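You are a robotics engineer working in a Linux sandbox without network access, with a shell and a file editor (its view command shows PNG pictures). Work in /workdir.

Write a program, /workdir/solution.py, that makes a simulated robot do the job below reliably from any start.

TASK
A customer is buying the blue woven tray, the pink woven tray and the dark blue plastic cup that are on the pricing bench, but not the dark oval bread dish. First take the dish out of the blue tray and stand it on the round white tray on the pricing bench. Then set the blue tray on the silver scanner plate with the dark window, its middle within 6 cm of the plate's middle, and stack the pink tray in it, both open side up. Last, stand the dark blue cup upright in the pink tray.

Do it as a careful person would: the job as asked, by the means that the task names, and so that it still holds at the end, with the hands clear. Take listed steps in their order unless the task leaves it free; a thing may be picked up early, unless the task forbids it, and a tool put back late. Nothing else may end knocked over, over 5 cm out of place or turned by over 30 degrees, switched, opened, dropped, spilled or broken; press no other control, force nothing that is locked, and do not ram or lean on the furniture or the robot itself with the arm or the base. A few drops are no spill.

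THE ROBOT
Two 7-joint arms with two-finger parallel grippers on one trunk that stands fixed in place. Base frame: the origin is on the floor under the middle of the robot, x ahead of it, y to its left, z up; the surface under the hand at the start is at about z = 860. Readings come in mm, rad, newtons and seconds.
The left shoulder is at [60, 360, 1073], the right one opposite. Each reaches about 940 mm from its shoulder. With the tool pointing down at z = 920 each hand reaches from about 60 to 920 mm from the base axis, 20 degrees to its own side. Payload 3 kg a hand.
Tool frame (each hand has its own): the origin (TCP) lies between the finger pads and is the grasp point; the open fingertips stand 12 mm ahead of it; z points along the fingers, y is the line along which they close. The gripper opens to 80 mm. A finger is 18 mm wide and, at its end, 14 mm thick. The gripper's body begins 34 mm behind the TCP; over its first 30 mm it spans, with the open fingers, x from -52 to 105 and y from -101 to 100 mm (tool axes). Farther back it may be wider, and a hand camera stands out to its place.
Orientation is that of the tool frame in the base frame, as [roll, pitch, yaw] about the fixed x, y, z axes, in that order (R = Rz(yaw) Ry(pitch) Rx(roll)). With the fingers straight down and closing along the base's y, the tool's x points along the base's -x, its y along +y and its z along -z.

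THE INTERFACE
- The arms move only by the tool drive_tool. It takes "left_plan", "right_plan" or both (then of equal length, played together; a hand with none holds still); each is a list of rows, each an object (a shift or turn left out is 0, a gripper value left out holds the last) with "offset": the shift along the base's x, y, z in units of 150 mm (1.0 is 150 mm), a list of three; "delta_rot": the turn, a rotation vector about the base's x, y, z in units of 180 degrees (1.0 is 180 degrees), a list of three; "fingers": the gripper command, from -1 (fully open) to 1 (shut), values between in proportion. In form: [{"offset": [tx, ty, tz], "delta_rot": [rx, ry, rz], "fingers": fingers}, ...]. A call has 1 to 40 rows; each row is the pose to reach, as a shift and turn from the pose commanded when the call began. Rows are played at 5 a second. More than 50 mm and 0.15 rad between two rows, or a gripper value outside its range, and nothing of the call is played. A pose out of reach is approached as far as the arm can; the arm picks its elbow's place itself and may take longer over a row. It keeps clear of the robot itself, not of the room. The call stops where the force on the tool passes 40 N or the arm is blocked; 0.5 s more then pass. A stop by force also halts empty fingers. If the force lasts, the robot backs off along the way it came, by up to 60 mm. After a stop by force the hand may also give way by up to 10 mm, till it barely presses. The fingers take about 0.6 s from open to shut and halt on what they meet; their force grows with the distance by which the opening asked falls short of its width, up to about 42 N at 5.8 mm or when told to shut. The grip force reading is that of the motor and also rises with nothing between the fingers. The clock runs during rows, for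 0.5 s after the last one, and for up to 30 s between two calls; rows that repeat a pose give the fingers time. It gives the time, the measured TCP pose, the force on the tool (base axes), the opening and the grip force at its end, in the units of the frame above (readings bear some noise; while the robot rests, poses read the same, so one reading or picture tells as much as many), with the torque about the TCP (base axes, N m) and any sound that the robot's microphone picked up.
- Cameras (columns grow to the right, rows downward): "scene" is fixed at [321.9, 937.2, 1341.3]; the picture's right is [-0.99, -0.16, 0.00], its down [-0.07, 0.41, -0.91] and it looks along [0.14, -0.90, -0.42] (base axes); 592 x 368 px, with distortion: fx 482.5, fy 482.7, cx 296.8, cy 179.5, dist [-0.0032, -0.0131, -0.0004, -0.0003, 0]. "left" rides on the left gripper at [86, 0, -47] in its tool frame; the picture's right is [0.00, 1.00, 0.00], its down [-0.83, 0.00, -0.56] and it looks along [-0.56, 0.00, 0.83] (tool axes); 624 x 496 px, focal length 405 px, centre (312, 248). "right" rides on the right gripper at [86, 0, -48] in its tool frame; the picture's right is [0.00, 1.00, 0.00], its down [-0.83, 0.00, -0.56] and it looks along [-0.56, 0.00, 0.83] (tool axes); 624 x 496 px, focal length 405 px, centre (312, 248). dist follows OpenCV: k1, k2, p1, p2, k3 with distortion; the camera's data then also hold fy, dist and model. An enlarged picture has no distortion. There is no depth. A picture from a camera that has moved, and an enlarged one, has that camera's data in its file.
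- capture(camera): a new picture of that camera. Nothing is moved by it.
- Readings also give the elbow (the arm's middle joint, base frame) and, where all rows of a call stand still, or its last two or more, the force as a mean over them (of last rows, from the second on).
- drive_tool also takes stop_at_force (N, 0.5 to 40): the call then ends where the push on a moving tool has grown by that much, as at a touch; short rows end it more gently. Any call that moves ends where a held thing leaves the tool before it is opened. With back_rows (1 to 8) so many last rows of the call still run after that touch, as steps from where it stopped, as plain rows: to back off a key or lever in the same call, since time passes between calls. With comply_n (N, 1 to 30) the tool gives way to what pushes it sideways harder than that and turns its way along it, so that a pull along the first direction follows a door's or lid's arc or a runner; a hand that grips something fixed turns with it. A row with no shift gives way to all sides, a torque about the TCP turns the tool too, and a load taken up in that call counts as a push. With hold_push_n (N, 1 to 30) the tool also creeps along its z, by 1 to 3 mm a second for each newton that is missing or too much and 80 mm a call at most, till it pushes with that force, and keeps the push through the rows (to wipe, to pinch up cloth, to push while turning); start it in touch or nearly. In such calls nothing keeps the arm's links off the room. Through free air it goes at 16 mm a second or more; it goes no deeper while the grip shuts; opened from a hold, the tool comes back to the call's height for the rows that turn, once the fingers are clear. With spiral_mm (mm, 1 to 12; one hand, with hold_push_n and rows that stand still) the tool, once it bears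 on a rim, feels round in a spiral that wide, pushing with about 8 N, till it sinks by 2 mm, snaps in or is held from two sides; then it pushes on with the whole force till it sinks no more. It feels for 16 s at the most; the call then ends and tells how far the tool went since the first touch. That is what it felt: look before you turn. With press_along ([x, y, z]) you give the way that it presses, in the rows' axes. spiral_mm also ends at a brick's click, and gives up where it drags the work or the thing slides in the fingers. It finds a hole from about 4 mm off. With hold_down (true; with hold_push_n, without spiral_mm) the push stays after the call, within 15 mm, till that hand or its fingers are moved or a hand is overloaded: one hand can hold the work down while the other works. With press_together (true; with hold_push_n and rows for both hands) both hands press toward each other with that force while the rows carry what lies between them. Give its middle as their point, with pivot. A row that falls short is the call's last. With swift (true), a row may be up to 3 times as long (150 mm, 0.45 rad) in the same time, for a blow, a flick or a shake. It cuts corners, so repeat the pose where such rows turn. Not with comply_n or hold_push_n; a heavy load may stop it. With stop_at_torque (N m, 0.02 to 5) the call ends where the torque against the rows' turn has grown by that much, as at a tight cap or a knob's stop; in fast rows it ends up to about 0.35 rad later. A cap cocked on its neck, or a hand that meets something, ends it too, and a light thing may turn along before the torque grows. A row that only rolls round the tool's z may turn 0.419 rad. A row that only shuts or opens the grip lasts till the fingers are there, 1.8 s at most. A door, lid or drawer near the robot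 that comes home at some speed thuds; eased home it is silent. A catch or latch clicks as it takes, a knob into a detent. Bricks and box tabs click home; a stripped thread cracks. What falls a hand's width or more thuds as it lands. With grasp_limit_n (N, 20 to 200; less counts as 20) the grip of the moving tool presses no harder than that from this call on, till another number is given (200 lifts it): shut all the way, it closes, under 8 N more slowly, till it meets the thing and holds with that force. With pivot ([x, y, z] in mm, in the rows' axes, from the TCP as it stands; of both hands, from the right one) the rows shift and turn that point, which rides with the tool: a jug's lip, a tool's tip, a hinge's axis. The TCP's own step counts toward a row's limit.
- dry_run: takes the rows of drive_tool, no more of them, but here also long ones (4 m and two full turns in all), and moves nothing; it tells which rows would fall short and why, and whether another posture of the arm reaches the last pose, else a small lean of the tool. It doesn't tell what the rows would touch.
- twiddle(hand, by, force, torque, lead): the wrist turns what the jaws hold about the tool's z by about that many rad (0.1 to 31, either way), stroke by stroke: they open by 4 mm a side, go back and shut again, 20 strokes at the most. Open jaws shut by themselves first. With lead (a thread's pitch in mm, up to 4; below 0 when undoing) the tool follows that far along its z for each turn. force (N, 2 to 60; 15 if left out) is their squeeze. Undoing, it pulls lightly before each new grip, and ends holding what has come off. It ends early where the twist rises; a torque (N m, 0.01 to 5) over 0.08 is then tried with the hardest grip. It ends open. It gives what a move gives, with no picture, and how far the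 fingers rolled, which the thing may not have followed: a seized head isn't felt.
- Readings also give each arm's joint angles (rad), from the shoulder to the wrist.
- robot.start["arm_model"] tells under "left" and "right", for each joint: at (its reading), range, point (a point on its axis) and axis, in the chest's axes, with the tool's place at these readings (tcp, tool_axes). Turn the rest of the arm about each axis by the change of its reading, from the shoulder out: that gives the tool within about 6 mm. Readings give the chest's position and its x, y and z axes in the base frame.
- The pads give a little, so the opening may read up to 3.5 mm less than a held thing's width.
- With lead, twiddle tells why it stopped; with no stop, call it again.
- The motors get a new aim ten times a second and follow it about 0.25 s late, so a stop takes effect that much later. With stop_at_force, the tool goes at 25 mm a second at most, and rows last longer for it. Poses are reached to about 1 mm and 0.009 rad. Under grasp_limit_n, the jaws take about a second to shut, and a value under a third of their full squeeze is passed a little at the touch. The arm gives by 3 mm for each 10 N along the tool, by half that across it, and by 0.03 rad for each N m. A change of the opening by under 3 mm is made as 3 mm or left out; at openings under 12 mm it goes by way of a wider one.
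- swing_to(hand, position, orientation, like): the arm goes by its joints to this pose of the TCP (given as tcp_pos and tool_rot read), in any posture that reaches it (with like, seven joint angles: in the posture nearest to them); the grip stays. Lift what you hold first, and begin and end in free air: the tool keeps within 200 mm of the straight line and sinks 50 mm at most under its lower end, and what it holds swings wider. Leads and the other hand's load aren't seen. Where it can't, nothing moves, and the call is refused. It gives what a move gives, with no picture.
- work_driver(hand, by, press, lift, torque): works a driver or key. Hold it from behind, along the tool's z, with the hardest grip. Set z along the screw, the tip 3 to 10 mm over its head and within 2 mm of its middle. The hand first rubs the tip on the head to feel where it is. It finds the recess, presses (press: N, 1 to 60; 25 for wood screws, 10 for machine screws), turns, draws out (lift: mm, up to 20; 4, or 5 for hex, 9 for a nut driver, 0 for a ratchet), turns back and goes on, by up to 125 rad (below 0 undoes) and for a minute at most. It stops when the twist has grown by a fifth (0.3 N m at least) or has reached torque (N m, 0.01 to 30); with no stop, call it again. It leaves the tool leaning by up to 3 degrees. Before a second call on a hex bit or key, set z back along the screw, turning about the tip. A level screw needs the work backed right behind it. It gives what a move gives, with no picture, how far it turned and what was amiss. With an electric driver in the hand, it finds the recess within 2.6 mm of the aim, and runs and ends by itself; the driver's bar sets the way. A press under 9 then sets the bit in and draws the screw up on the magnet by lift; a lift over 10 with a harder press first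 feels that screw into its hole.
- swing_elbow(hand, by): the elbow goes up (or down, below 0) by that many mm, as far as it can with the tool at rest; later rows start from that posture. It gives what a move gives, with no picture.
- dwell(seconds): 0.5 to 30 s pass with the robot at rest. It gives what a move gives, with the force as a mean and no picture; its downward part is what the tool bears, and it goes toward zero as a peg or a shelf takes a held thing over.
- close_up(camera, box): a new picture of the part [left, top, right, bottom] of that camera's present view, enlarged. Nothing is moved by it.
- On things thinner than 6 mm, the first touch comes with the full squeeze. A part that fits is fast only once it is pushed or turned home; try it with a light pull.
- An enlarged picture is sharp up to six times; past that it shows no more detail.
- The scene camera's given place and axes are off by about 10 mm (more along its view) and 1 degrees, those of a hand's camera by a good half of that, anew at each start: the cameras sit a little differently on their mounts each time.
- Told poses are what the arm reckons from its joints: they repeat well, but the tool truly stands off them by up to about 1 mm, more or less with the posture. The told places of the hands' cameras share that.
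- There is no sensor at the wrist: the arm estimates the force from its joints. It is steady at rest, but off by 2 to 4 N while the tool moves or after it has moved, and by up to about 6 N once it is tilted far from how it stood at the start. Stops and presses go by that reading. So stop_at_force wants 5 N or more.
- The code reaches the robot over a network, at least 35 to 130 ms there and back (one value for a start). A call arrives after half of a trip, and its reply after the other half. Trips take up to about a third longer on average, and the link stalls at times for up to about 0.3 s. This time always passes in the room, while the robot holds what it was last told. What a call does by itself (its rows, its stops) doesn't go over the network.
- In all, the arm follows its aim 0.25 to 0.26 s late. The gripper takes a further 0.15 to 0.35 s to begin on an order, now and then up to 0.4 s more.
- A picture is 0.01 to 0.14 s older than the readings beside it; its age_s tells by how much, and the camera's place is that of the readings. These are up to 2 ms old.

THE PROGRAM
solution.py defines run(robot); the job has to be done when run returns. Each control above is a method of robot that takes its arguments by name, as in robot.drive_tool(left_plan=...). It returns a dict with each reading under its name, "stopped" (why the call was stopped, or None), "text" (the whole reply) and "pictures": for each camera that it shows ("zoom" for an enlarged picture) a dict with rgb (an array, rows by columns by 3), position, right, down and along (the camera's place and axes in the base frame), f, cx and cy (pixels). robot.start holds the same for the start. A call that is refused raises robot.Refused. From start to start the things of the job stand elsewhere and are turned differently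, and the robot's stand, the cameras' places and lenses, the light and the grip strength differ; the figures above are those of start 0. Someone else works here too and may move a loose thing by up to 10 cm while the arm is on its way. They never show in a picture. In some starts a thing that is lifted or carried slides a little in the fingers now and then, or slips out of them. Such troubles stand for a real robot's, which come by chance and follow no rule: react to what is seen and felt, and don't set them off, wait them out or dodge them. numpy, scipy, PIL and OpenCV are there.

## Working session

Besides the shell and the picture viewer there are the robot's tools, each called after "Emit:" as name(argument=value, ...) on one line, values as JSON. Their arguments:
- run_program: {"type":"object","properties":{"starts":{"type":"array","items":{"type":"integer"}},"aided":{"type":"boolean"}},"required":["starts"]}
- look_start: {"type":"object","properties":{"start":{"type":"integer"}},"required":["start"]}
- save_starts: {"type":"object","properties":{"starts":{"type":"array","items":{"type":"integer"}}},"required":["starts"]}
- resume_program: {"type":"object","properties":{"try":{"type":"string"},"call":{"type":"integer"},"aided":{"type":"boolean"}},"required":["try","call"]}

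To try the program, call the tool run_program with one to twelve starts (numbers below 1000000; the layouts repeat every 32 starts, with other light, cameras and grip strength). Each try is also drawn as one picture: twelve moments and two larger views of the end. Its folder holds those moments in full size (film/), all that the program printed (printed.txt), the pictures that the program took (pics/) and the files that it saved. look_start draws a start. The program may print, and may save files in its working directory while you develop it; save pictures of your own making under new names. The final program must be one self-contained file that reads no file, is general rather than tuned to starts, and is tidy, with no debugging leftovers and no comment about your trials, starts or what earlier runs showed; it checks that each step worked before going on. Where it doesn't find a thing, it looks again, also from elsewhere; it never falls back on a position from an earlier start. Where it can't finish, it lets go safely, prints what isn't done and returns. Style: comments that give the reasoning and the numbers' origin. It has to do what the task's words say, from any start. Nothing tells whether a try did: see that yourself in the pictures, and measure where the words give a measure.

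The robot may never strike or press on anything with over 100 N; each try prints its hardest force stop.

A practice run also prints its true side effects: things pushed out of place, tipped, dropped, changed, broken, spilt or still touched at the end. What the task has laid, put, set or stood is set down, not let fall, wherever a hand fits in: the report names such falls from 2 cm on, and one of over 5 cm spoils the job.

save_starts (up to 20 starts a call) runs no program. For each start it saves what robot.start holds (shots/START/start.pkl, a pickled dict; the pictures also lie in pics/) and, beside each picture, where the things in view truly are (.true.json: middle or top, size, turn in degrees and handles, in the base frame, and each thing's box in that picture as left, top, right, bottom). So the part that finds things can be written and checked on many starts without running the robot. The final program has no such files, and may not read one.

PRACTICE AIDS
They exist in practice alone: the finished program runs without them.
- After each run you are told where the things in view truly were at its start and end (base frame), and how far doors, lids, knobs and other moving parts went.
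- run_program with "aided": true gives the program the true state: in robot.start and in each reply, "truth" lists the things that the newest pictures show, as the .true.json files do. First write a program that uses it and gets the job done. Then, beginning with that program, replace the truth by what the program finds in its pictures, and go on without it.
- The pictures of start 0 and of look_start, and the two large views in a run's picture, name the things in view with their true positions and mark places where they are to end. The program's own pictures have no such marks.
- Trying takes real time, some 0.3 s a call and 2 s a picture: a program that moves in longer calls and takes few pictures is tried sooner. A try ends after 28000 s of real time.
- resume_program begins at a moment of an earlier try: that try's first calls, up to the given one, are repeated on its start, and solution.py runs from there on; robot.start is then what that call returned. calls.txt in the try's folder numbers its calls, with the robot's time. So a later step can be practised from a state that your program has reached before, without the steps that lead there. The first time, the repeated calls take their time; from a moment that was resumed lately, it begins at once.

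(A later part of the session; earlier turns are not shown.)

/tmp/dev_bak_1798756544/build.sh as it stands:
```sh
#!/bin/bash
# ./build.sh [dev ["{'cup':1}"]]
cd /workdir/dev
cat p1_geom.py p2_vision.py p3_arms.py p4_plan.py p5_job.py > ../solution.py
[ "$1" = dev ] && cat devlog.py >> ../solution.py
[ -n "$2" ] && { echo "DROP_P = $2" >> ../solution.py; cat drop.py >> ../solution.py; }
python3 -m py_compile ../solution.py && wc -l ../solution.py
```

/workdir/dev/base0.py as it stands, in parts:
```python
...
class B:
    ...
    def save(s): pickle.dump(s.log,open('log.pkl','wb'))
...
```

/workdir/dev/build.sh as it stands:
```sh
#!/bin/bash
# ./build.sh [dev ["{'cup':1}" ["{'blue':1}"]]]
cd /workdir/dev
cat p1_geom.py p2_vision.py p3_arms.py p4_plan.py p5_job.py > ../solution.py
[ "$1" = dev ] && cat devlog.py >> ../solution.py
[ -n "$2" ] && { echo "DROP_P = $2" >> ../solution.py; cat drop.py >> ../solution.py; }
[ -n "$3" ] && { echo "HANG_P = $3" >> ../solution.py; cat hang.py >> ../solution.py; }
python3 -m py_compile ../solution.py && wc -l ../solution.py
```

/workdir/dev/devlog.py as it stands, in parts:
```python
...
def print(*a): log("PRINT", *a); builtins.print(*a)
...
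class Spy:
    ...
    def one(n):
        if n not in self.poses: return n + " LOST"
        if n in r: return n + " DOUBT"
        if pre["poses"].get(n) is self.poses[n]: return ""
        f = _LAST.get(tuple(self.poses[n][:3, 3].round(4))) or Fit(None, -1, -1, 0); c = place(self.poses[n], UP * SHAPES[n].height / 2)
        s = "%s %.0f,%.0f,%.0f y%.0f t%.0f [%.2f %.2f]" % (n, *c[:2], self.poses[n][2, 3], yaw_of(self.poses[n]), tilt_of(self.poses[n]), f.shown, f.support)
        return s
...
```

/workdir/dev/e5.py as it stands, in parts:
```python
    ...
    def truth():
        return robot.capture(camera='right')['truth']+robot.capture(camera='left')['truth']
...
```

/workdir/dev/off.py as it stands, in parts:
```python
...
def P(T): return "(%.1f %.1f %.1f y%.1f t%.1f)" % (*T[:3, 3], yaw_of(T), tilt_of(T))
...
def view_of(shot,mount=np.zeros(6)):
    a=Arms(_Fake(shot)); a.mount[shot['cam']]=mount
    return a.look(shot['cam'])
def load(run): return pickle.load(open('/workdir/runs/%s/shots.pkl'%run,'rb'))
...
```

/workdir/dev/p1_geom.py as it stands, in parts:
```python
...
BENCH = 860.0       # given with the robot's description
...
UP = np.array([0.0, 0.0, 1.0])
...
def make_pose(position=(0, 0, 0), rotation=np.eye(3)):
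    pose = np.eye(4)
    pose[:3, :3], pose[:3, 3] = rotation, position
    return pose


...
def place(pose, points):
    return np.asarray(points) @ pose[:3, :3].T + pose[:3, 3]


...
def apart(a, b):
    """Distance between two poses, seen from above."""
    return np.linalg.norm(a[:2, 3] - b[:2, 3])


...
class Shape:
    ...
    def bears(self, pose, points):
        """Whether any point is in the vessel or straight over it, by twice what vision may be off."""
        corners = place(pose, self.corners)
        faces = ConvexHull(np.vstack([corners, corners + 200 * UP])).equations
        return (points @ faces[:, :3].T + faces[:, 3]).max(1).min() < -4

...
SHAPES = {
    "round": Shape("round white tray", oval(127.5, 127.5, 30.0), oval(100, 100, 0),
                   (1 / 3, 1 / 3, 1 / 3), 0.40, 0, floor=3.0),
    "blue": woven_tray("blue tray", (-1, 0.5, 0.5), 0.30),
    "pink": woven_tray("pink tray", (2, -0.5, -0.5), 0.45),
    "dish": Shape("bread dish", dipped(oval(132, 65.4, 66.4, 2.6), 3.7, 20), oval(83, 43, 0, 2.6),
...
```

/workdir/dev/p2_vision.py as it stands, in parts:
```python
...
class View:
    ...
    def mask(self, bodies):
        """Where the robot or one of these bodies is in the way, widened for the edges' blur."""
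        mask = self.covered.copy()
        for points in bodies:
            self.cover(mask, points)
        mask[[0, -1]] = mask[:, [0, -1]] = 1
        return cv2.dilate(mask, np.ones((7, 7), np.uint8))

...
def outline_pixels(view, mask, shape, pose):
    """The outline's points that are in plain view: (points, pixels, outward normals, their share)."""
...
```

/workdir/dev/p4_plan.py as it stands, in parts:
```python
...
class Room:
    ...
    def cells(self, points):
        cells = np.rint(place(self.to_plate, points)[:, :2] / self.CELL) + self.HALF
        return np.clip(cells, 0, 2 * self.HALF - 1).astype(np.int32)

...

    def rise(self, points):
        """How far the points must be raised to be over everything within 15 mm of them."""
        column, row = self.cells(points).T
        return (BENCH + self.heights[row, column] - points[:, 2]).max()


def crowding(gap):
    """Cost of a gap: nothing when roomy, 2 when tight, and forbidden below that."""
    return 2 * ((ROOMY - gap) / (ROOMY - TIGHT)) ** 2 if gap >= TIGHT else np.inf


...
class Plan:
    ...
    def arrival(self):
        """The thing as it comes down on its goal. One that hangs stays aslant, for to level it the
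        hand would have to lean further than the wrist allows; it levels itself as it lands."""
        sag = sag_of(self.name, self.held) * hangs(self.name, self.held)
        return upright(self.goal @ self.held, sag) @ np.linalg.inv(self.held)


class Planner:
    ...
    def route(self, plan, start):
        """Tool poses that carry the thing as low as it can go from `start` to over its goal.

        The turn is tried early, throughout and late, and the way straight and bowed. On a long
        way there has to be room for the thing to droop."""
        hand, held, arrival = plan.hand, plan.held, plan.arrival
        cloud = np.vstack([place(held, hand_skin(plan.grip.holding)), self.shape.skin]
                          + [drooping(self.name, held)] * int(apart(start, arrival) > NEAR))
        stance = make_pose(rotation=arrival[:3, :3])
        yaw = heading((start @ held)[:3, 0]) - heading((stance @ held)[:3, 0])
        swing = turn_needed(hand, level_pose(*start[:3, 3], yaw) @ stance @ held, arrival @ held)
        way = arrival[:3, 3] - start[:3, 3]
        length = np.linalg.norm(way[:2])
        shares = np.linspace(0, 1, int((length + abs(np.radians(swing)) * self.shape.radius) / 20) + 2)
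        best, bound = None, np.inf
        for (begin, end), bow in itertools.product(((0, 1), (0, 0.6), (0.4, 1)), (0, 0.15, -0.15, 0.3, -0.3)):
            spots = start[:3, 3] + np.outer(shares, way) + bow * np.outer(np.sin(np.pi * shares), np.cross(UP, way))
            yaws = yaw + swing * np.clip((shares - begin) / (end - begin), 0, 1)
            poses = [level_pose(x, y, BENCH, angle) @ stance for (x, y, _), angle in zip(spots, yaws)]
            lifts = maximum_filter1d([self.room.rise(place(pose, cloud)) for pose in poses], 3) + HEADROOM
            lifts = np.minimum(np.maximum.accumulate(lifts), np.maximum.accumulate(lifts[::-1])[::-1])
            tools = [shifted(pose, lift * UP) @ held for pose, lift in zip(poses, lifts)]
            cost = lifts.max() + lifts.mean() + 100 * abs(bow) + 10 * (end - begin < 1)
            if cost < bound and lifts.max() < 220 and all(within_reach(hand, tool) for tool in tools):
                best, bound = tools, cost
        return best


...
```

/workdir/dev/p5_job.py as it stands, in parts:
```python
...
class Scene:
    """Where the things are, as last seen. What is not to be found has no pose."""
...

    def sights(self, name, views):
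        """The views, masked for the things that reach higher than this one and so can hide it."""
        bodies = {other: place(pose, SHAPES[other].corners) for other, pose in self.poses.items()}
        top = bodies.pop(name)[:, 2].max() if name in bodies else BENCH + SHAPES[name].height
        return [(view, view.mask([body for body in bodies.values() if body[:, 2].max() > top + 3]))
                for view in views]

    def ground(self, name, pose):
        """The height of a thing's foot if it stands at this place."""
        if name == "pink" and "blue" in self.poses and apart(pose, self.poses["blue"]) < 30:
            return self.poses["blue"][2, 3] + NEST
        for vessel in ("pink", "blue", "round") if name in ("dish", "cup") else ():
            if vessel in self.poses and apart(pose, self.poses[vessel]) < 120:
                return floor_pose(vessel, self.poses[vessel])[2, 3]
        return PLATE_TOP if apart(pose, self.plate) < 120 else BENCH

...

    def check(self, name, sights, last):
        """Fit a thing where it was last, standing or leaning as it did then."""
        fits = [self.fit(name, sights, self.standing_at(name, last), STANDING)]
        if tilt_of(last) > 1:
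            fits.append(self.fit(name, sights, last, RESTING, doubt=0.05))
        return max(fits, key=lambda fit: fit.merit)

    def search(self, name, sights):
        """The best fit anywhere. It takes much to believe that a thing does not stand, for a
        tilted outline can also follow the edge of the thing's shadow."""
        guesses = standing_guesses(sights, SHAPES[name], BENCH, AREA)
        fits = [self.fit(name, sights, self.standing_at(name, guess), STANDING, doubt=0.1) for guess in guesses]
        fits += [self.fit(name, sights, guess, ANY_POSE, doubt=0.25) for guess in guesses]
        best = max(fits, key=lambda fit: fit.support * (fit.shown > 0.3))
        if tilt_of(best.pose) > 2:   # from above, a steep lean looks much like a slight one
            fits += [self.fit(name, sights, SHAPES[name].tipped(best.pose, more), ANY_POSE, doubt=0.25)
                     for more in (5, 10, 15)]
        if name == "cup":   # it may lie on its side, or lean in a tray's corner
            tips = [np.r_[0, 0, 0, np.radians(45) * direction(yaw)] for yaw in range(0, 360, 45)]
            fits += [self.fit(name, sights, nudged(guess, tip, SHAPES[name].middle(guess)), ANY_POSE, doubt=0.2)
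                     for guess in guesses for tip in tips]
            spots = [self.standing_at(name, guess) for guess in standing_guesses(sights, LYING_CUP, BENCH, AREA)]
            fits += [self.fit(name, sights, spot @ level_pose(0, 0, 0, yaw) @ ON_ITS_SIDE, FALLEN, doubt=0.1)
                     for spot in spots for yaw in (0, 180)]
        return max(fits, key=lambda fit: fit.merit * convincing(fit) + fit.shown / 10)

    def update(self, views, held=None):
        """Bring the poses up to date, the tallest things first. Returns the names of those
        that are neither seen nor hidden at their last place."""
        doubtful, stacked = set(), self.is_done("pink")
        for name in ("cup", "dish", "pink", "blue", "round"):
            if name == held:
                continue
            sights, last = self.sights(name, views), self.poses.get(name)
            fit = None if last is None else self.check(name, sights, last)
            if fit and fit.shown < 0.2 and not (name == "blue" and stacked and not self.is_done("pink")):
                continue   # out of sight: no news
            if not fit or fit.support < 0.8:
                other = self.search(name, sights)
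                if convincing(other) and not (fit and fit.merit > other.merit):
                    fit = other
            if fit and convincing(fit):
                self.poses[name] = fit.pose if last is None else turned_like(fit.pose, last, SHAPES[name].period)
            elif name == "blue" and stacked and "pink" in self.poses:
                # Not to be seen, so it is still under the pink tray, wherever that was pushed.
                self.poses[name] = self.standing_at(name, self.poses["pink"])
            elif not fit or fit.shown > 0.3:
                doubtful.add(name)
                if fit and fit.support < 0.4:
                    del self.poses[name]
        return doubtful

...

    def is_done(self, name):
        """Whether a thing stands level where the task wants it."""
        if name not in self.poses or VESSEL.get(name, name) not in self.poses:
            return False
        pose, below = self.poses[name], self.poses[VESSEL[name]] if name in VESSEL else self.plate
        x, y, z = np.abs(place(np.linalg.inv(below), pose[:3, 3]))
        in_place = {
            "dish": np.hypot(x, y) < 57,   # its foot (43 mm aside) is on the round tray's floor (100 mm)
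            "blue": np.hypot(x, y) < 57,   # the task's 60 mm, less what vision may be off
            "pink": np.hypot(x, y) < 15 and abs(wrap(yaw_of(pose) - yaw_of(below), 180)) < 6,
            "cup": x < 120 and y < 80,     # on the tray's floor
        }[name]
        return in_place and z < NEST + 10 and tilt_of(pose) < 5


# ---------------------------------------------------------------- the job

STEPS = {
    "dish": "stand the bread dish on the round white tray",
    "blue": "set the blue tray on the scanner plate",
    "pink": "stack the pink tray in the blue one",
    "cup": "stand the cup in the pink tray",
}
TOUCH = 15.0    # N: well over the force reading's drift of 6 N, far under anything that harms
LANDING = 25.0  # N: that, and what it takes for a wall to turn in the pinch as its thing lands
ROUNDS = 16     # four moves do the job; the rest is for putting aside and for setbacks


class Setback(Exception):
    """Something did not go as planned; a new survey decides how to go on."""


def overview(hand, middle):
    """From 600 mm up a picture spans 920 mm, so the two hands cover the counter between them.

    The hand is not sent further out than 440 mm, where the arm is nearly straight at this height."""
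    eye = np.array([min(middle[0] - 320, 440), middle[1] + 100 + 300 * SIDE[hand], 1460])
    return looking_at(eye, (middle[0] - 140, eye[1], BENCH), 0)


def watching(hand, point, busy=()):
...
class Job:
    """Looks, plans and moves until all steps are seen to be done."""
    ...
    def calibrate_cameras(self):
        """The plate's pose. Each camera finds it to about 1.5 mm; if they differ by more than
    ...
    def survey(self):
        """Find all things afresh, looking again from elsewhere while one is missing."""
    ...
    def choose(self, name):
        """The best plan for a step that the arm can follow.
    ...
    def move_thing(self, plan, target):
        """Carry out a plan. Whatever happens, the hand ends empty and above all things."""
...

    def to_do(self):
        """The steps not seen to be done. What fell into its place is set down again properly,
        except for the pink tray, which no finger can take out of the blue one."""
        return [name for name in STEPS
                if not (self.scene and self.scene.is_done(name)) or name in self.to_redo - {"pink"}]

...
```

View /workdir/runs/042_start6/film.png

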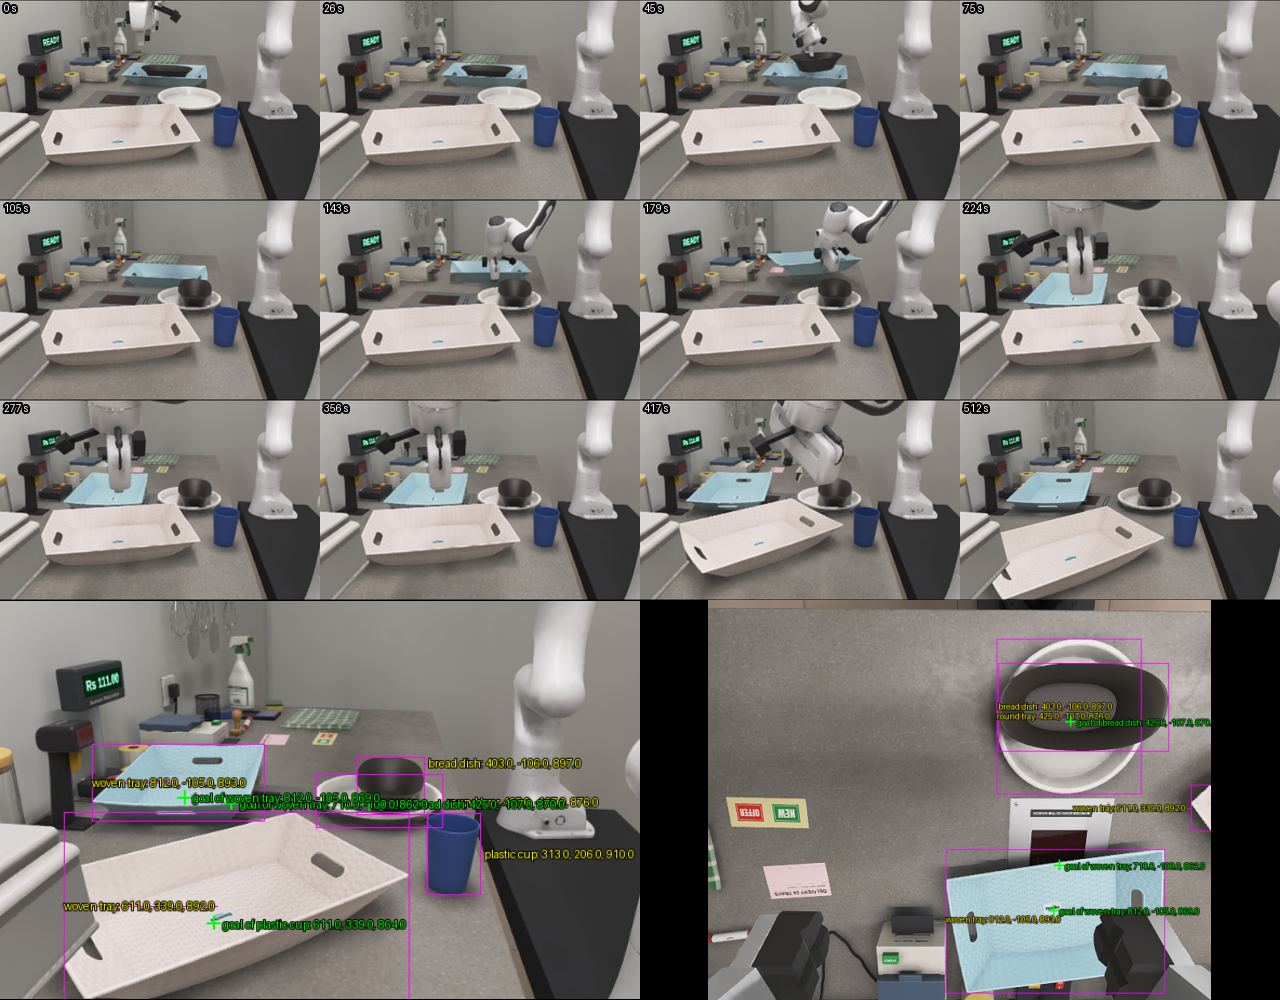

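```bash
cd /workdir; grep -n "" runs/042_start6/out.txt | sed -n '124,126p;135p' | cut -c1-330; grep -n "" runs/042_start6/out.txt | sed -n '/FORCED HANG pink/,$p' | cut -c1-200 | head -8; cat > dev/t29.py <<'E'
import sys
exec(open('/workdir/dev/off.py').read())
from PIL import Image
run,n,name=sys.argv[1],int(sys.argv[2]),sys.argv[3]
SH=load(run)
i=[k for k,s in enumerate(SH) if 'update' in s and s['n']==n][0]; U=SH[i]
shots=[s for s in SH[:i] if 'pic' in s][-len(U['update']):]
views=[view_of(s,U['mount'][s['cam']]) for s in shots]
sc=Scene(U['plate']); sc.poses=dict(U['before'])
sights=sc.sights(name,views)
a=sc.check(name,sights,sc.poses[name]); b=sc.search(name,sights)
for f in (a,b): print(P(f.pose),'shown %.2f sup %.2f pts %d doubt %.2f'%(f.shown,f.support,f.points,f.doubt))
ims=[]
for s,(v,m) in zip(shots,sights):
    im=cv2.resize(s['pic']['rgb'].copy(),None,fx=1,fy=1)
    im[m>0]=(im[m>0]*0.6+np.array([80,0,80])).astype(np.uint8)
    for f,c in ((a,(0,255,0)),(b,(255,0,0))):
        _,px,_,_=outline_pixels(v,m,SHAPES[name],f.pose)
        for p in px: cv2.circle(im,tuple(int(x) for x in p),1,c,-1)
    ims.append(im)
Image.fromarray(np.hstack(ims)).save('/workdir/view/t29.png')
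E
python3 dev/t29.py 042_start6 132 cup
```

```text
124: see#132 round 424,-107,860 y-0 t0 [0.75 0.99] | blue 739,-100,862 y-83 t0 [1.00 1.00] | pink 615,252,860 y18 t0 [0.47 0.95] | dish 403,-105,863 y90 t0 [1.00 0.80] | cup 324,152,895 y3 t40 [0.56 1.00]
125:    true 
126:  #133 t220.9 l n3 [565.7, 409.0, 985.8] F [0.3, -0.6, -0.5] op 43.9 0.0 
135: see#143 round 424,-107,860 y-0 t0 [0.76 0.99] | blue 739,-101,862 y-83 t0 [1.00 1.00] | pink 616,252,860 y18 t0 [0.48 0.93] | dish 403,-106,863 y90 t0 [1.00 0.79] | cup 324,151,894 y5 t41 [0.54 1.00]
210:PRINT FORCED HANG pink 18 37 17 5.2
211: grip pink d [  1.9  -1.8 -12.3] [-17.2  -1.4   0.5] centre [680.   61.2 979.7] y63.1 t17.2 sup 1.00
212: see#223 round 424,-107,860 y-0 t0 [0.75 0.92] | blue 812,-106,862 y-81 t0 [0.67 1.00] | dish 403,-105,863 y90 t0 [1.00 0.75] | cup 321,164,883 y7 t40 [0.55 0.98]
213:    true tray 812,-105,862 y99 t0 | tray 682,62,904 y63 t17
214:  #224 t386.9 l n7 [563.2, 162.6, 1109.4] F [0.7, -0.4, -2.4] op 5.2 21.4 
215:  #225 t388.5 l n5 [549.5, 222.4, 1109.4] F [-0.3, 0.1, -1.8] op 6.1 21.4 
216: grip pink d [ 0.2 -2.1 -1. ] [-16.    0.5  -0.1] centre [ 629.   162.3 1011.2] y54.1 t33.2 sup 1.00
217: see#227 round 425,-107,860 y-0 t0 [0.76 0.90] | blue 811,-106,862 y-81 t0 [0.87 1.00] | dish 403,-105,863 y90 t0 [1.00 0.76] | cup DOUBT
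(312.0 208.4 860.0 y-0.0 t0.0) shown 0.33 sup 0.58 pts 26 doubt 0.00
(320.0 183.7 894.6 y2.4 t40.4) shown 0.56 sup 1.00 pts 45 doubt 0.20
```

View /workdir/view/t29.png

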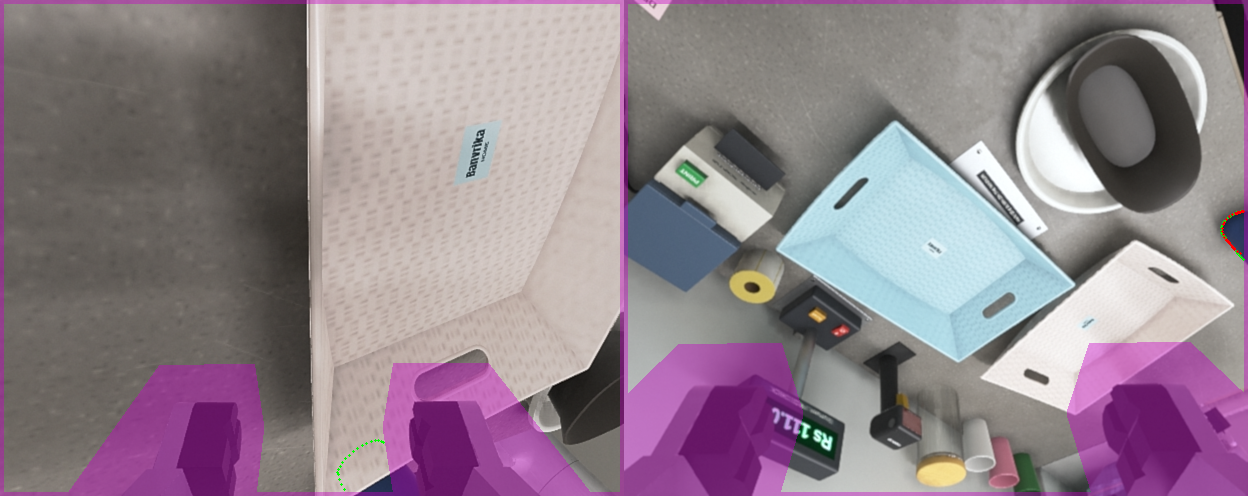

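```bash
cd /workdir/dev; python3 - <<'E'
p='/workdir/dev/p5_job.py'; s=open(p).read()
old=s[s.index("    def sights(self"):s.index("    def ground(self")]
new='''    def sights(self, name, views, spot=None):
        """The views, masked for the things that reach higher than this one and so can hide it.

        At a given spot, its foot can also be hidden by a lower thing on the camera's side."""
        bodies = {other: place(pose, SHAPES[other].corners) for other, pose in self.poses.items()}
        top = bodies.pop(name)[:, 2].max() if name in bodies else BENCH + SHAPES[name].height

        def hides(other, view):
            pose = self.poses[other]
            return bodies[other][:, 2].max() > top + 3 or (
                spot is not None and apart(view.pose, pose) < apart(view.pose, spot)
                and not SHAPES[other].bears(pose, place(spot, SHAPES[name].skin)))

        return [(view, view.mask([bodies[other] for other in bodies if hides(other, view)])) for view in views]

'''
s=s.replace(old,new)
s=s.replace('''    def check(self, name, sights, last):
        """Fit a thing where it was last, standing or leaning as it did then."""
''','''    def check(self, name, views, last):
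        """Fit a thing where it was last, standing or leaning as it did then."""
        sights = self.sights(name, views, last if name == "cup" else None)   # the others show only their rims
''')
s=s.replace('''    def search(self, name, sights):
        """The best fit anywhere. It takes much to believe that a thing does not stand, for a
        tilted outline can also follow the edge of the thing's shadow."""
''','''    def search(self, name, views):
        """The best fit anywhere. It takes much to believe that a thing does not stand, for a
        tilted outline can also follow the edge of the thing's shadow."""
        sights = self.sights(name, views)
''')
s=s.replace('''            sights, last = self.sights(name, views), self.poses.get(name)
            fit = None if last is None else self.check(name, sights, last)
''','''            last = self.poses.get(name)
            fit = None if last is None else self.check(name, views, last)
''')
s=s.replace("other = self.search(name, sights)","other = self.search(name, views)")

old=s[s.index("    def to_do(self"):]
new='''    def is_done(self, name):
        return self.scene is not None and self.scene.is_done(name)

    def to_do(self):
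        """The steps not seen to be done. What fell into its place is set down again properly,
        except for the pink tray, which no finger can take out of the blue one."""
        return [name for name in STEPS if not self.is_done(name) or name in self.to_redo - {"pink"}]

    def work(self):
        """Take the first open step, survey, and so on, until none is left or nothing more helps."""
        self.scene = Scene(self.calibrate_cameras())
        self.survey()
        idle = 0    # rounds on end in which there was nothing to try
        earlier = {"blue": "dish", "pink": "blue"}
        for _ in range(ROUNDS):
            if not self.to_do() or idle == 3:
                return
            name, idle = self.to_do()[0], idle + 1
            self.to_redo.discard(name)
            try:
                choice = self.choose(name)
                idle = 0
                self.move_thing(*choice)
            except (Setback, self.arms.robot.Refused) as setback:
                print(f"Setback: {setback}.")
            if idle == 2 and name in earlier:
                # What was set down before may have been pushed so that it leaves the hand no room.
                self.to_redo.add(earlier.pop(name))
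            self.survey()


def run(robot):
    """Do the job, and tell what is left undone."""
    job = Job(robot)
    try:
        job.work()
    except (Setback, robot.Refused) as reason:
        print(f"Stopped: {reason}.")
    undone = [step for name, step in STEPS.items() if not job.is_done(name)]
    print(f"Not done: {'; '.join(undone)}." if undone else "All done.")
'''
s=s.replace(old,new)
open(p,'w').write(s)

p='/workdir/dev/p4_plan.py'; s=open(p).read()
old=s[s.index("    def rise(self"):s.index("def crowding(")]
new='''    def height_at(self, points):
        """For each point, the height of the tallest thing within 15 mm of it."""
        column, row = self.cells(points).T
        return self.heights[row, column]

    def rise(self, points):
        """How far the points must be raised to be over all that."""
        return (BENCH + self.height_at(points) - points[:, 2]).max()


'''
s=s.replace(old,new)
s=s.replace('''        stance = make_pose(rotation=arrival[:3, :3])
''','''        # The tall fittings' boxes are roomy: a part that is in one already need not rise over it.
        cloud = cloud[self.room.height_at(place(start, cloud)) < 190]
        stance = make_pose(rotation=arrival[:3, :3])
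''')
open(p,'w').write(s)
E
cat > t30.py <<'E'
# offline: are there plans with routes from the last survey of a run?
import sys
exec(open('/workdir/dev/off.py').read())
for run,n in (('042_start310',84),('042_start6',None)):
    SH=load(run); U=[s for s in SH if 'update' in s and (n is None or s['n']==n)][-1]
    poses=U['after']; print(run,P(poses['blue']))
    for ch in (direct_choices,halfway_choices):
        for c,pl,plan in sorted(ch('blue',U['plate'],poses),key=lambda o:o[0])[:4]:
            r=pl.route(plan,pl.pose)
            print('  ',ch.__name__,'%.1f'%c,plan.name,plan.hand,P(plan.pick),P(plan.goal),r and [round(t[2,3]) for t in r])
E
python3 t30.py | cut -c1-220
```

```text
042_start310 (674.4 -206.2 862.0 y130.3 t0.0)
   direct_choices 1.3 blue right (576.9 -289.1 910.5 y-49.7 t154.0) (690.3 -134.5 862.0 y90.1 t0.0) [1048, 1048, 1044, 1039, 1036, 1032, 1029, 1025, 1023, 1022, 983, 983, 983, 983]
   direct_choices 1.9 blue right (576.9 -289.1 910.5 y130.3 t154.0) (675.3 -149.5 862.0 y105.1 t0.0) [1048, 1048, 1041, 1036, 1033, 1028, 1024, 1020, 983, 983]
   direct_choices 2.1 blue right (557.5 -266.2 910.5 y-49.7 t154.0) (690.3 -149.5 862.0 y90.1 t0.0) [1055, 1055, 1050, 1048, 1046, 1043, 1040, 1039, 1039, 1039, 1039, 1038, 988]
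   direct_choices 2.5 blue right (596.3 -311.9 910.5 y130.3 t154.0) (660.3 -164.5 862.0 y105.1 t0.0) [1044, 1044, 1035, 1031, 1029, 1021, 1018, 1015, 1015]
   halfway_choices 2.2 blue right (576.9 -289.1 910.5 y130.3 t154.0) (674.4 -166.2 860.0 y110.3 t0.0) [1019, 1019, 1009, 1004, 999, 996, 986, 986]
   halfway_choices 2.4 blue right (576.9 -289.1 910.5 y-49.7 t154.0) (674.4 -126.2 860.0 y80.3 t0.0) [1048, 1048, 1043, 1038, 1037, 1033, 1030, 1027, 1025, 983, 983, 983, 983, 983, 983, 983]
   halfway_choices 2.7 blue right (596.3 -311.9 910.5 y-49.7 t154.0) (674.4 -166.2 860.0 y110.3 t0.0) [1019, 1019, 1009, 1004, 999, 996, 986, 986]
   halfway_choices 2.7 blue right (596.3 -311.9 910.5 y130.3 t154.0) (674.4 -166.2 860.0 y110.3 t0.0) [1019, 1019, 1009, 1004, 999, 996, 986, 986]
042_start6 (810.7 -105.1 862.0 y-81.1 t0.0)
   direct_choices 0.7 blue right (684.3 -124.9 910.5 y-81.1 t154.0) (740.3 -100.4 862.0 y-90.1 t0.0) [1053, 1053, 1039, 1018, 983, 983, 983]
   direct_choices 1.4 blue left (684.3 -124.9 910.5 y98.9 t154.0) (740.3 -85.4 862.0 y-90.1 t0.0) [1053, 1053, 1039, 1018, 983, 983, 983]
   direct_choices 1.7 blue right (688.9 -154.6 910.5 y-81.1 t154.0) (740.3 -100.4 862.0 y-90.1 t0.0) [1050, 1050, 1035, 1016, 988, 988, 988]
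   direct_choices 1.9 blue right (684.3 -124.9 910.5 y98.9 t154.0) (740.3 -85.4 862.0 y-83.1 t0.0) [1053, 1053, 1039, 983, 983, 983]
   halfway_choices 1.6 blue right (684.3 -124.9 910.5 y-81.1 t154.0) (730.7 -105.1 860.0 y-81.1 t0.0) [1053, 1053, 1037, 1020, 983, 983]
   halfway_choices 1.8 blue right (684.3 -124.9 910.5 y98.9 t154.0) (730.7 -105.1 860.0 y-81.1 t0.0) [1053, 1053, 1037, 1020, 983, 983]
   halfway_choices 2.2 blue left (684.3 -124.9 910.5 y98.9 t154.0) (730.7 -105.1 860.0 y-81.1 t0.0) [1053, 1053, 1037, 1020, 983, 983]
   halfway_choices 2.2 blue right (688.9 -154.6 910.5 y-81.1 t154.0) (730.7 -105.1 860.0 y-81.1 t0.0) [1050, 1050, 1033, 1011, 988, 988]
```

```bash
cd /workdir/dev; nproc; cat > t31.py <<'E'
# offline: replay all scene updates, list those that come out differently or are off the truth
import sys,glob,multiprocessing as mp
exec(open('/workdir/dev/off.py').read())
cv2.setNumThreads(1)
def one(d):
    out=[]; SH=pickle.load(open(d+'/shots.pkl','rb')); truth={}; count=0
    for i,U in enumerate(SH):
        for t in U.get('truth') or []:
            if t['name']=='plastic cup' and t['centre'][1]<720 and t['centre'][0]<950: truth['cup']=(np.array(t['centre']),t['tilt'])
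        if 'update' not in U or 'plate' not in U or U['held']=='cup' or 'cup' not in U['before']: continue
        shots=[s for s in SH[:i] if 'pic' in s][-len(U['update']):]
        views=[view_of(s,U['mount'][s['cam']]) for s in shots]
        sc=Scene(U['plate']); sc.poses=dict(U['before'])
        doubt=sc.update(views,held=U['held']); count+=1
        c=lambda ps: place(ps['cup'],50*UP) if 'cup' in ps else np.zeros(3)
        a,b=c(U['after']),c(sc.poses)
        off='cup' in truth and np.linalg.norm(b-truth['cup'][0])>12
        if np.linalg.norm(a-b)>6 or off or 'cup' in doubt:
            out.append('%s #%d old %s new %s %s true %s'%(d.split('/')[-1],U['n'],a.round(),b.round(),'DOUBT'*('cup' in doubt),truth.get('cup')))
    return count,out
ds=[d for a in sys.argv[1:] for d in sorted(glob.glob('/workdir/runs/%s*'%a)) if os.path.exists(d+'/shots.pkl')]
with mp.Pool() as p:
    R=p.map(one,ds,1)
print(sum(r[0] for r in R),'updates')
for r in R:
    for l in r[1][:6]: print(l)
E
OMP_NUM_THREADS=1 OPENBLAS_NUM_THREADS=1 timeout 560 python3 t31.py 042 040 039 021 024 2>&1 | cut -c1-170 | head -70
```

```text
2
1104 updates
042_start6 #132 old [324. 152. 933.] new [312. 208. 910.]  true (array([313., 206., 910.]), 0)
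042_start6 #143 old [324. 151. 932.] new [313. 206. 910.]  true (array([313., 206., 910.]), 0)
042_start6 #154 old [324. 151. 932.] new [314. 206. 910.]  true (array([313., 206., 910.]), 0)
042_start6 #165 old [321. 164. 921.] new [314. 206. 910.]  true (array([313., 206., 910.]), 0)
042_start6 #176 old [325. 149. 934.] new [314. 205. 910.]  true (array([313., 206., 910.]), 0)
042_start6 #187 old [325. 149. 933.] new [313. 206. 910.]  true (array([313., 206., 910.]), 0)
040_start310 #165 old [427. 113. 915.] new [426. 145. 910.]  true (array([426., 146., 910.]), 0)
040_start312 #177 old [401. 103. 910.] new [401. 103. 910.]  true (array([381., 124., 910.]), 0)
040_start312 #181 old [401. 103. 910.] new [401. 103. 910.]  true (array([381., 124., 910.]), 0)
039_start317 #85 old [309. 253. 940.] new [294. 334. 910.]  true (array([295., 335., 910.]), 0)
021_start211 #120 old [0. 0. 0.] new [0. 0. 0.] DOUBT true (array([390., 154., 910.]), 0)
024_start30 #120 old [341. 106. 910.] new [341. 106. 910.]  true (array([366., 100., 910.]), 0)
```

```bash
cd /workdir/dev; ./build.sh dev "dict(dish=.3,blue=.8,pink=.6,cup=.3)"
```

```text
1642 ../solution.py
```

Emit:
run_program(starts=[310,6,303,311,316,322], aided=true)

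```text
start 310: the program ran to its end; ended at 316 s after 203 calls; force stops 0; side effects: none; picture: runs/043_start310/film.png
truly, at the start (base frame, mm): bread dish middle [500.0, -460.0, 898.0], turned 0.0 degrees; round tray middle [388.0, -93.0, 876.0], turned 177.0 degrees; woven tray middle [500.0, -460.0, 891.0], turned -90.0 degrees; scanner plate top [660.0, -150.0, 862.0], turned -90.0 degrees; woven tray middle [567.0, 373.0, 891.0], turned -84.0 degrees; plastic cup middle [426.0, 148.0, 910.0], turned 124.0 degrees; barcode scanner trigger middle [906.0, 25.0, 985.0], turned to -0.0 degrees (shut 0.0, open 12.0); barcode scanner middle [940.0, 25.0, 956.0], turned -90.0 degrees; lid middle [955.0, 200.0, 1027.0], turned -80.0 degrees; glass storage jar middle [955.0, 200.0, 942.0], turned -80.0 degrees; print key middle [813.0, -478.0, 949.0], slid to -0.0 (shut 0.0, open 3.0); top label chest drawer middle [544.0, 367.0, 741.0], slid to 0.0 (shut 0.0, open 655.0)
truly, at the end (base frame, mm): bread dish middle [366.0, -92.0, 897.0], turned 90.0 degrees; round tray middle [388.0, -93.0, 876.0], turned 177.0 degrees; woven tray middle [678.0, -152.0, 894.0], turned -173.0 degrees; scanner plate top [660.0, -150.0, 862.0], turned -90.0 degrees; woven tray middle [678.0, -152.0, 898.0], turned -173.0 degrees; plastic cup middle [676.0, -149.0, 921.0], turned 133.0 degrees; new tray top [678.0, -152.0, 871.0], turned -173.0 degrees
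truly, parts that move: barcode scanner trigger turns from 0 (shut) to 12 (open) degrees: -0 at the start, -0 to -0 on the way, -0 at the end; print key slides from 0 (shut) to 3 (open) mm: -0 at the start, -0 to -0 on the way, -0 at the end; top label chest drawer slides from 0 (shut) to 655 (open) mm: 0 at the start, 0 to 0 on the way, 0 at the end; price checker switch turns from -12 (shut) to 12 (open) degrees: 12 at the start, 12 to 12 on the way, 12 at the end; clear key slides from 0 (shut) to 3 (open) mm: -0 at the start, -0 to -0 on the way, -0 at the end; printer lid turns from 0 (shut) to 95 (open) degrees: -0 at the start, -0 to -0 on the way, -0 at the end; second label chest drawer slides from 0 (shut) to 655 (open) mm: 0 at the start, 0 to 0 on the way, 0 at the end
FORCED DROP blue 2 38 (497.9 -443.2 934.6 y-177.5 t0.0)
Setback: the blue tray slipped out of the fingers.
Setback: the pink tray slipped out of the fingers.
Setback: the dark blue cup is no longer where it was.
All done.

start 6: the program ran to its end; ended at 412 s after 231 calls; force stops 0; side effects: none; picture: runs/043_start6/film.png
truly, at the start (base frame, mm): bread dish middle [550.0, -410.0, 898.0], turned 0.0 degrees; round tray middle [425.0, -107.0, 876.0], turned -12.0 degrees; woven tray middle [550.0, -410.0, 891.0], turned -90.0 degrees; scanner plate top [710.0, -100.0, 862.0], turned -90.0 degrees; woven tray middle [616.0, 252.0, 891.0], turned -72.0 degrees; plastic cup middle [313.0, 206.0, 910.0], turned -155.0 degrees; new tray top [616.0, 252.0, 864.0], turned -72.0 degrees; print key middle [863.0, -428.0, 949.0], slid to -0.0 (shut 0.0, open 3.0); ticket printer middle [915.0, -390.0, 902.0], turned -90.0 degrees; printer lid middle [966.0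, -390.0, 958.0], turned to -0.0 degrees (shut 0.0, open 95.0); barcode scanner trigger middle [956.0, 75.0, 985.0], turned to -0.0 degrees (shut 0.0, open 12.0); label roll middle [954.0, -390.0, 910.0], turned -90.0 degrees; delivery docket middle [750.0, -630.0, 860.0], turned -86.0 degrees; barcode scanner middle [990.0, 75.0, 956.0], turned -90.0 degrees
truly, at the end (base frame, mm): bread dish middle [402.0, -105.0, 897.0], turned -90.0 degrees; round tray middle [424.0, -107.0, 876.0], turned -12.0 degrees; woven tray middle [768.0, -99.0, 894.0], turned -171.0 degrees; scanner plate top [710.0, -100.0, 862.0], turned -90.0 degrees; woven tray middle [767.0, -99.0, 899.0], turned 9.0 degrees; plastic cup middle [313.0, 206.0, 910.0], turned -155.0 degrees; new tray top [767.0, -99.0, 872.0], turned 9.0 degrees
truly, parts that move: print key slides from 0 (shut) to 3 (open) mm: -0 at the start, -0 to -0 on the way, -0 at the end; printer lid turns from 0 (shut) to 95 (open) degrees: -0 at the start, -0 to -0 on the way, -0 at the end; barcode scanner trigger turns from 0 (shut) to 12 (open) degrees: -0 at the start, -0 to -0 on the way, -0 at the end; price checker switch turns from -12 (shut) to 12 (open) degrees: 12 at the start, 12 to 12 on the way, 12 at the end; clear key slides from 0 (shut) to 3 (open) mm: -0 at the start, -0 to -0 on the way, -0 at the end
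FORCED DROP dish 5 29 (529.2 -366.3 953.0 y13.3 t0.0)
Setback: the bread dish slipped out of the fingers.
FORCED DROP blue 26 35 (644.3 -163.0 979.1 y-55.2 t0.0)
Setback: the blue tray slipped out of the fingers.
FORCED DROP pink 2 37 (619.1 243.4 970.0 y20.1 t0.0)
Setback: the pink tray slipped out of the fingers.
Setback: no clear grip on the blue tray is in reach.
Setback: no clear grip on the blue tray is in reach.
Setback: no clear grip on the blue tray is in reach.
Setback: no clear grip on the blue tray is in reach.
Setback: no clear grip on the blue tray is in reach.
Not done: set the blue tray on the scanner plate; stand the cup in the pink tray.

start 303: the program ran to its end; ended at 253 s after 167 calls; force stops 0; side effects: none; picture: runs/043_start303/film.png
truly, at the start (base frame, mm): bread dish middle [550.0, -460.0, 898.0], turned 0.0 degrees; round tray middle [468.0, -119.0, 877.0], turned -18.0 degrees; woven tray middle [550.0, -460.0, 891.0], turned -90.0 degrees; scanner plate top [710.0, -150.0, 862.0], turned -90.0 degrees; woven tray middle [619.0, 345.0, 891.0], turned -171.0 degrees; plastic cup middle [310.0, 200.0, 910.0], turned 84.0 degrees; new tray top [619.0, 345.0, 864.0], turned -171.0 degrees; print key middle [863.0, -478.0, 949.0], slid to -0.0 (shut 0.0, open 3.0); barcode scanner trigger middle [956.0, 25.0, 985.0], turned to -0.0 degrees (shut 0.0, open 12.0); barcode scanner middle [990.0, 25.0, 956.0], turned -90.0 degrees; ticket printer middle [915.0, -440.0, 902.0], turned -90.0 degrees; lid middle [1005.0, 200.0, 1027.0], turned -80.0 degrees; printer lid middle [966.0, -440.0, 958.0], turned to -0.0 degrees (shut 0.0, open 95.0); label roll middle [954.0, -440.0, 910.0], turned -90.0 degrees
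truly, at the end (base frame, mm): bread dish middle [445.0, -117.0, 898.0], turned 90.0 degrees; round tray middle [468.0, -119.0, 877.0], turned -18.0 degrees; woven tray middle [756.0, -149.0, 894.0], turned 7.0 degrees; scanner plate top [710.0, -150.0, 862.0], turned -90.0 degrees; woven tray middle [757.0, -149.0, 899.0], turned -173.0 degrees; plastic cup middle [754.0, -146.0, 922.0], turned 92.0 degrees; new tray top [757.0, -149.0, 872.0], turned -173.0 degrees
truly, parts that move: print key slides from 0 (shut) to 3 (open) mm: -0 at the start, -0 to -0 on the way, -0 at the end; barcode scanner trigger turns from 0 (shut) to 12 (open) degrees: -0 at the start, -0 to -0 on the way, -0 at the end; printer lid turns from 0 (shut) to 95 (open) degrees: -0 at the start, -0 to -0 on the way, -0 at the end; price checker switch turns from -12 (shut) to 12 (open) degrees: 12 at the start, 12 to 12 on the way, 12 at the end; clear key slides from 0 (shut) to 3 (open) mm: -0 at the start, -0 to -0 on the way, -0 at the end; top label chest drawer slides from 0 (shut) to 655 (open) mm: 0 at the start, 0 to 0 on the way, 0 at the end; second label chest drawer slides from 0 (shut) to 655 (open) mm: 0 at the start, 0 to 0 on the way, 0 at the end
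FORCED DROP blue 1 37 (549.0 -459.7 939.6 y-0.0 t0.0)
Setback: the blue tray slipped out of the fingers.
All done.

start 311: the program ran to its end; ended at 276 s after 201 calls; force stops 0; side effects: new tray was dropped, not set down; woven tray was let fall 10 cm into its place; picture: runs/043_start311/film.png
truly, at the start (base frame, mm): bread dish middle [550.0, -360.0, 898.0], turned 0.0 degrees; round tray middle [400.0, -50.0, 876.0], turned -90.0 degrees; woven tray middle [550.0, -360.0, 891.0], turned -90.0 degrees; scanner plate top [710.0, -50.0, 862.0], turned -90.0 degrees; woven tray middle [659.0, 325.0, 891.0], turned 77.0 degrees; plastic cup middle [334.0, 380.0, 910.0], turned -169.0 degrees; new tray top [659.0, 325.0, 864.0], turned 77.0 degrees; print key middle [863.0, -378.0, 949.0], slid to -0.0 (shut 0.0, open 3.0); ticket printer middle [915.0, -340.0, 902.0], turned -90.0 degrees; printer lid middle [966.0, -340.0, 958.0], turned to -0.0 degrees (shut 0.0, open 95.0); label roll middle [954.0, -340.0, 910.0], turned -90.0 degrees; barcode scanner trigger middle [957.0, 125.0, 985.0], turned to -0.0 degrees (shut 0.0, open 12.0); lid middle [1005.0, 300.0, 1027.0], turned -80.0 degrees; delivery docket middle [750.0, -580.0, 860.0], turned -86.0 degrees; barcode scanner middle [990.0, 125.0, 956.0], turned -90.0 degrees
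truly, at the end (base frame, mm): bread dish middle [384.0, -50.0, 897.0], turned 90.0 degrees; round tray middle [400.0, -52.0, 876.0], turned -90.0 degrees; woven tray middle [696.0, -51.0, 893.0], turned -15.0 degrees; scanner plate top [710.0, -50.0, 862.0], turned -90.0 degrees; woven tray middle [697.0, -51.0, 899.0], turned 165.0 degrees; plastic cup middle [694.0, -49.0, 922.0], turned -146.0 degrees; new tray top [697.0, -51.0, 872.0], turned 165.0 degrees
truly, parts that move: print key slides from 0 (shut) to 3 (open) mm: -0 at the start, -0 to -0 on the way, -0 at the end; printer lid turns from 0 (shut) to 95 (open) degrees: -0 at the start, -0 to -0 on the way, -0 at the end; barcode scanner trigger turns from 0 (shut) to 12 (open) degrees: -0 at the start, -0 to -0 on the way, -0 at the end; price checker switch turns from -12 (shut) to 12 (open) degrees: 12 at the start, 12 to 12 on the way, 12 at the end; clear key slides from 0 (shut) to 3 (open) mm: -0 at the start, -0 to -0 on the way, -0 at the end
FORCED DROP dish 26 29 (400.6 -82.8 921.8 y80.3 t0.0)
Setback: the bread dish slipped out of the fingers.
FORCED DROP pink 34 39 (690.5 1.1 997.3 y-104.9 t0.0)
Setback: the pink tray slipped out of the fingers.
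Setback: the dark blue cup is no longer where it was.
FORCED DROP cup 28 33 (639.5 25.6 971.6 y12.5 t0.0)
Setback: the dark blue cup slipped out of the fingers.
All done.

start 316: the program ran to its end; ended at 333 s after 223 calls; force stops 0; side effects: none; picture: runs/043_start316/film.png
truly, at the start (base frame, mm): bread dish middle [550.0, -410.0, 898.0], turned 0.0 degrees; round tray middle [391.0, -115.0, 876.0], turned 5.0 degrees; woven tray middle [550.0, -410.0, 891.0], turned -90.0 degrees; scanner plate top [710.0, -100.0, 862.0], turned -90.0 degrees; woven tray middle [608.0, 205.0, 891.0], turned 93.0 degrees; plastic cup middle [301.0, 190.0, 910.0], turned 83.0 degrees; new tray top [608.0, 205.0, 864.0], turned 93.0 degrees; promotion sticker middle [592.0, -595.0, 861.0], turned -94.0 degrees; backing card middle [590.0, -630.0, 860.0], turned -94.0 degrees; print key middle [863.0, -428.0, 949.0], slid to -0.0 (shut 0.0, open 3.0); promotion sticker middle [587.0, -665.0, 861.0], turned -94.0 degrees
truly, at the end (base frame, mm): bread dish middle [352.0, -100.0, 897.0], turned 64.0 degrees; round tray middle [391.0, -115.0, 876.0], turned 5.0 degrees; woven tray middle [714.0, -100.0, 894.0], turned 0.0 degrees; scanner plate top [710.0, -100.0, 862.0], turned -90.0 degrees; woven tray middle [714.0, -100.0, 899.0], turned -180.0 degrees; plastic cup middle [713.0, -98.0, 922.0], turned 84.0 degrees; new tray top [715.0, -100.0, 872.0], turned -180.0 degrees
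truly, parts that move: print key slides from 0 (shut) to 3 (open) mm: -0 at the start, -0 to -0 on the way, -0 at the end; barcode scanner trigger turns from 0 (shut) to 12 (open) degrees: -0 at the start, -0 to -0 on the way, -0 at the end; price checker switch turns from -12 (shut) to 12 (open) degrees: 12 at the start, 12 to 12 on the way, 12 at the end; printer lid turns from 0 (shut) to 95 (open) degrees: -0 at the start, -0 to -0 on the way, -0 at the end; clear key slides from 0 (shut) to 3 (open) mm: -0 at the start, -0 to -0 on the way, -0 at the end
FORCED DROP blue 22 38 (549.9 -186.6 974.5 y50.8 t0.0)
Setback: the blue tray slipped out of the fingers.
FORCED DROP pink 16 40 (647.4 139.2 997.7 y36.5 t0.0)
Setback: the pink tray slipped out of the fingers.
All done.

start 322: the program ran to its end; ended at 314 s after 222 calls; force stops 0; side effects: none; picture: runs/043_start322/film.png
truly, at the start (base frame, mm): bread dish middle [550.0, -410.0, 898.0], turned 0.0 degrees; round tray middle [400.0, -100.0, 876.0], turned -90.0 degrees; woven tray middle [550.0, -410.0, 891.0], turned -90.0 degrees; scanner plate top [710.0, -100.0, 862.0], turned -90.0 degrees; woven tray middle [537.0, 293.0, 891.0], turned -2.0 degrees; plastic cup middle [306.0, 238.0, 910.0], turned 132.0 degrees; new tray top [537.0, 293.0, 864.0], turned -2.0 degrees
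truly, at the end (base frame, mm): bread dish middle [384.0, -99.0, 897.0], turned 89.0 degrees; round tray middle [400.0, -102.0, 876.0], turned -90.0 degrees; woven tray middle [727.0, -100.0, 894.0], turned 0.0 degrees; scanner plate top [710.0, -100.0, 862.0], turned -90.0 degrees; woven tray middle [727.0, -100.0, 899.0], turned 180.0 degrees; plastic cup middle [725.0, -98.0, 922.0], turned 131.0 degrees; new tray top [728.0, -100.0, 872.0], turned 180.0 degrees
truly, parts that move: barcode scanner trigger turns from 0 (shut) to 12 (open) degrees: -0 at the start, -0 to -0 on the way, -0 at the end; price checker switch turns from -12 (shut) to 12 (open) degrees: 12 at the start, 12 to 12 on the way, 12 at the end; print key slides from 0 (shut) to 3 (open) mm: -0 at the start, -0 to -0 on the way, -0 at the end; printer lid turns from 0 (shut) to 95 (open) degrees: -0 at the start, -0 to -0 on the way, -0 at the end; top label chest drawer slides from 0 (shut) to 655 (open) mm: 0 at the start, 0 to 0 on the way, 0 at the end; second label chest drawer slides from 0 (shut) to 655 (open) mm: 0 at the start, 0 to 0 on the way, 0 at the end; clear key slides from 0 (shut) to 3 (open) mm: -0 at the start, -0 to -0 on the way, -0 at the end
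FORCED DROP dish 26 29 (400.4 -133.4 921.8 y80.4 t0.0)
Setback: the bread dish slipped out of the fingers.
FORCED DROP blue 5 34 (553.8 -365.9 990.3 y-9.3 t0.0)
Setback: the blue tray slipped out of the fingers.
All done.
```

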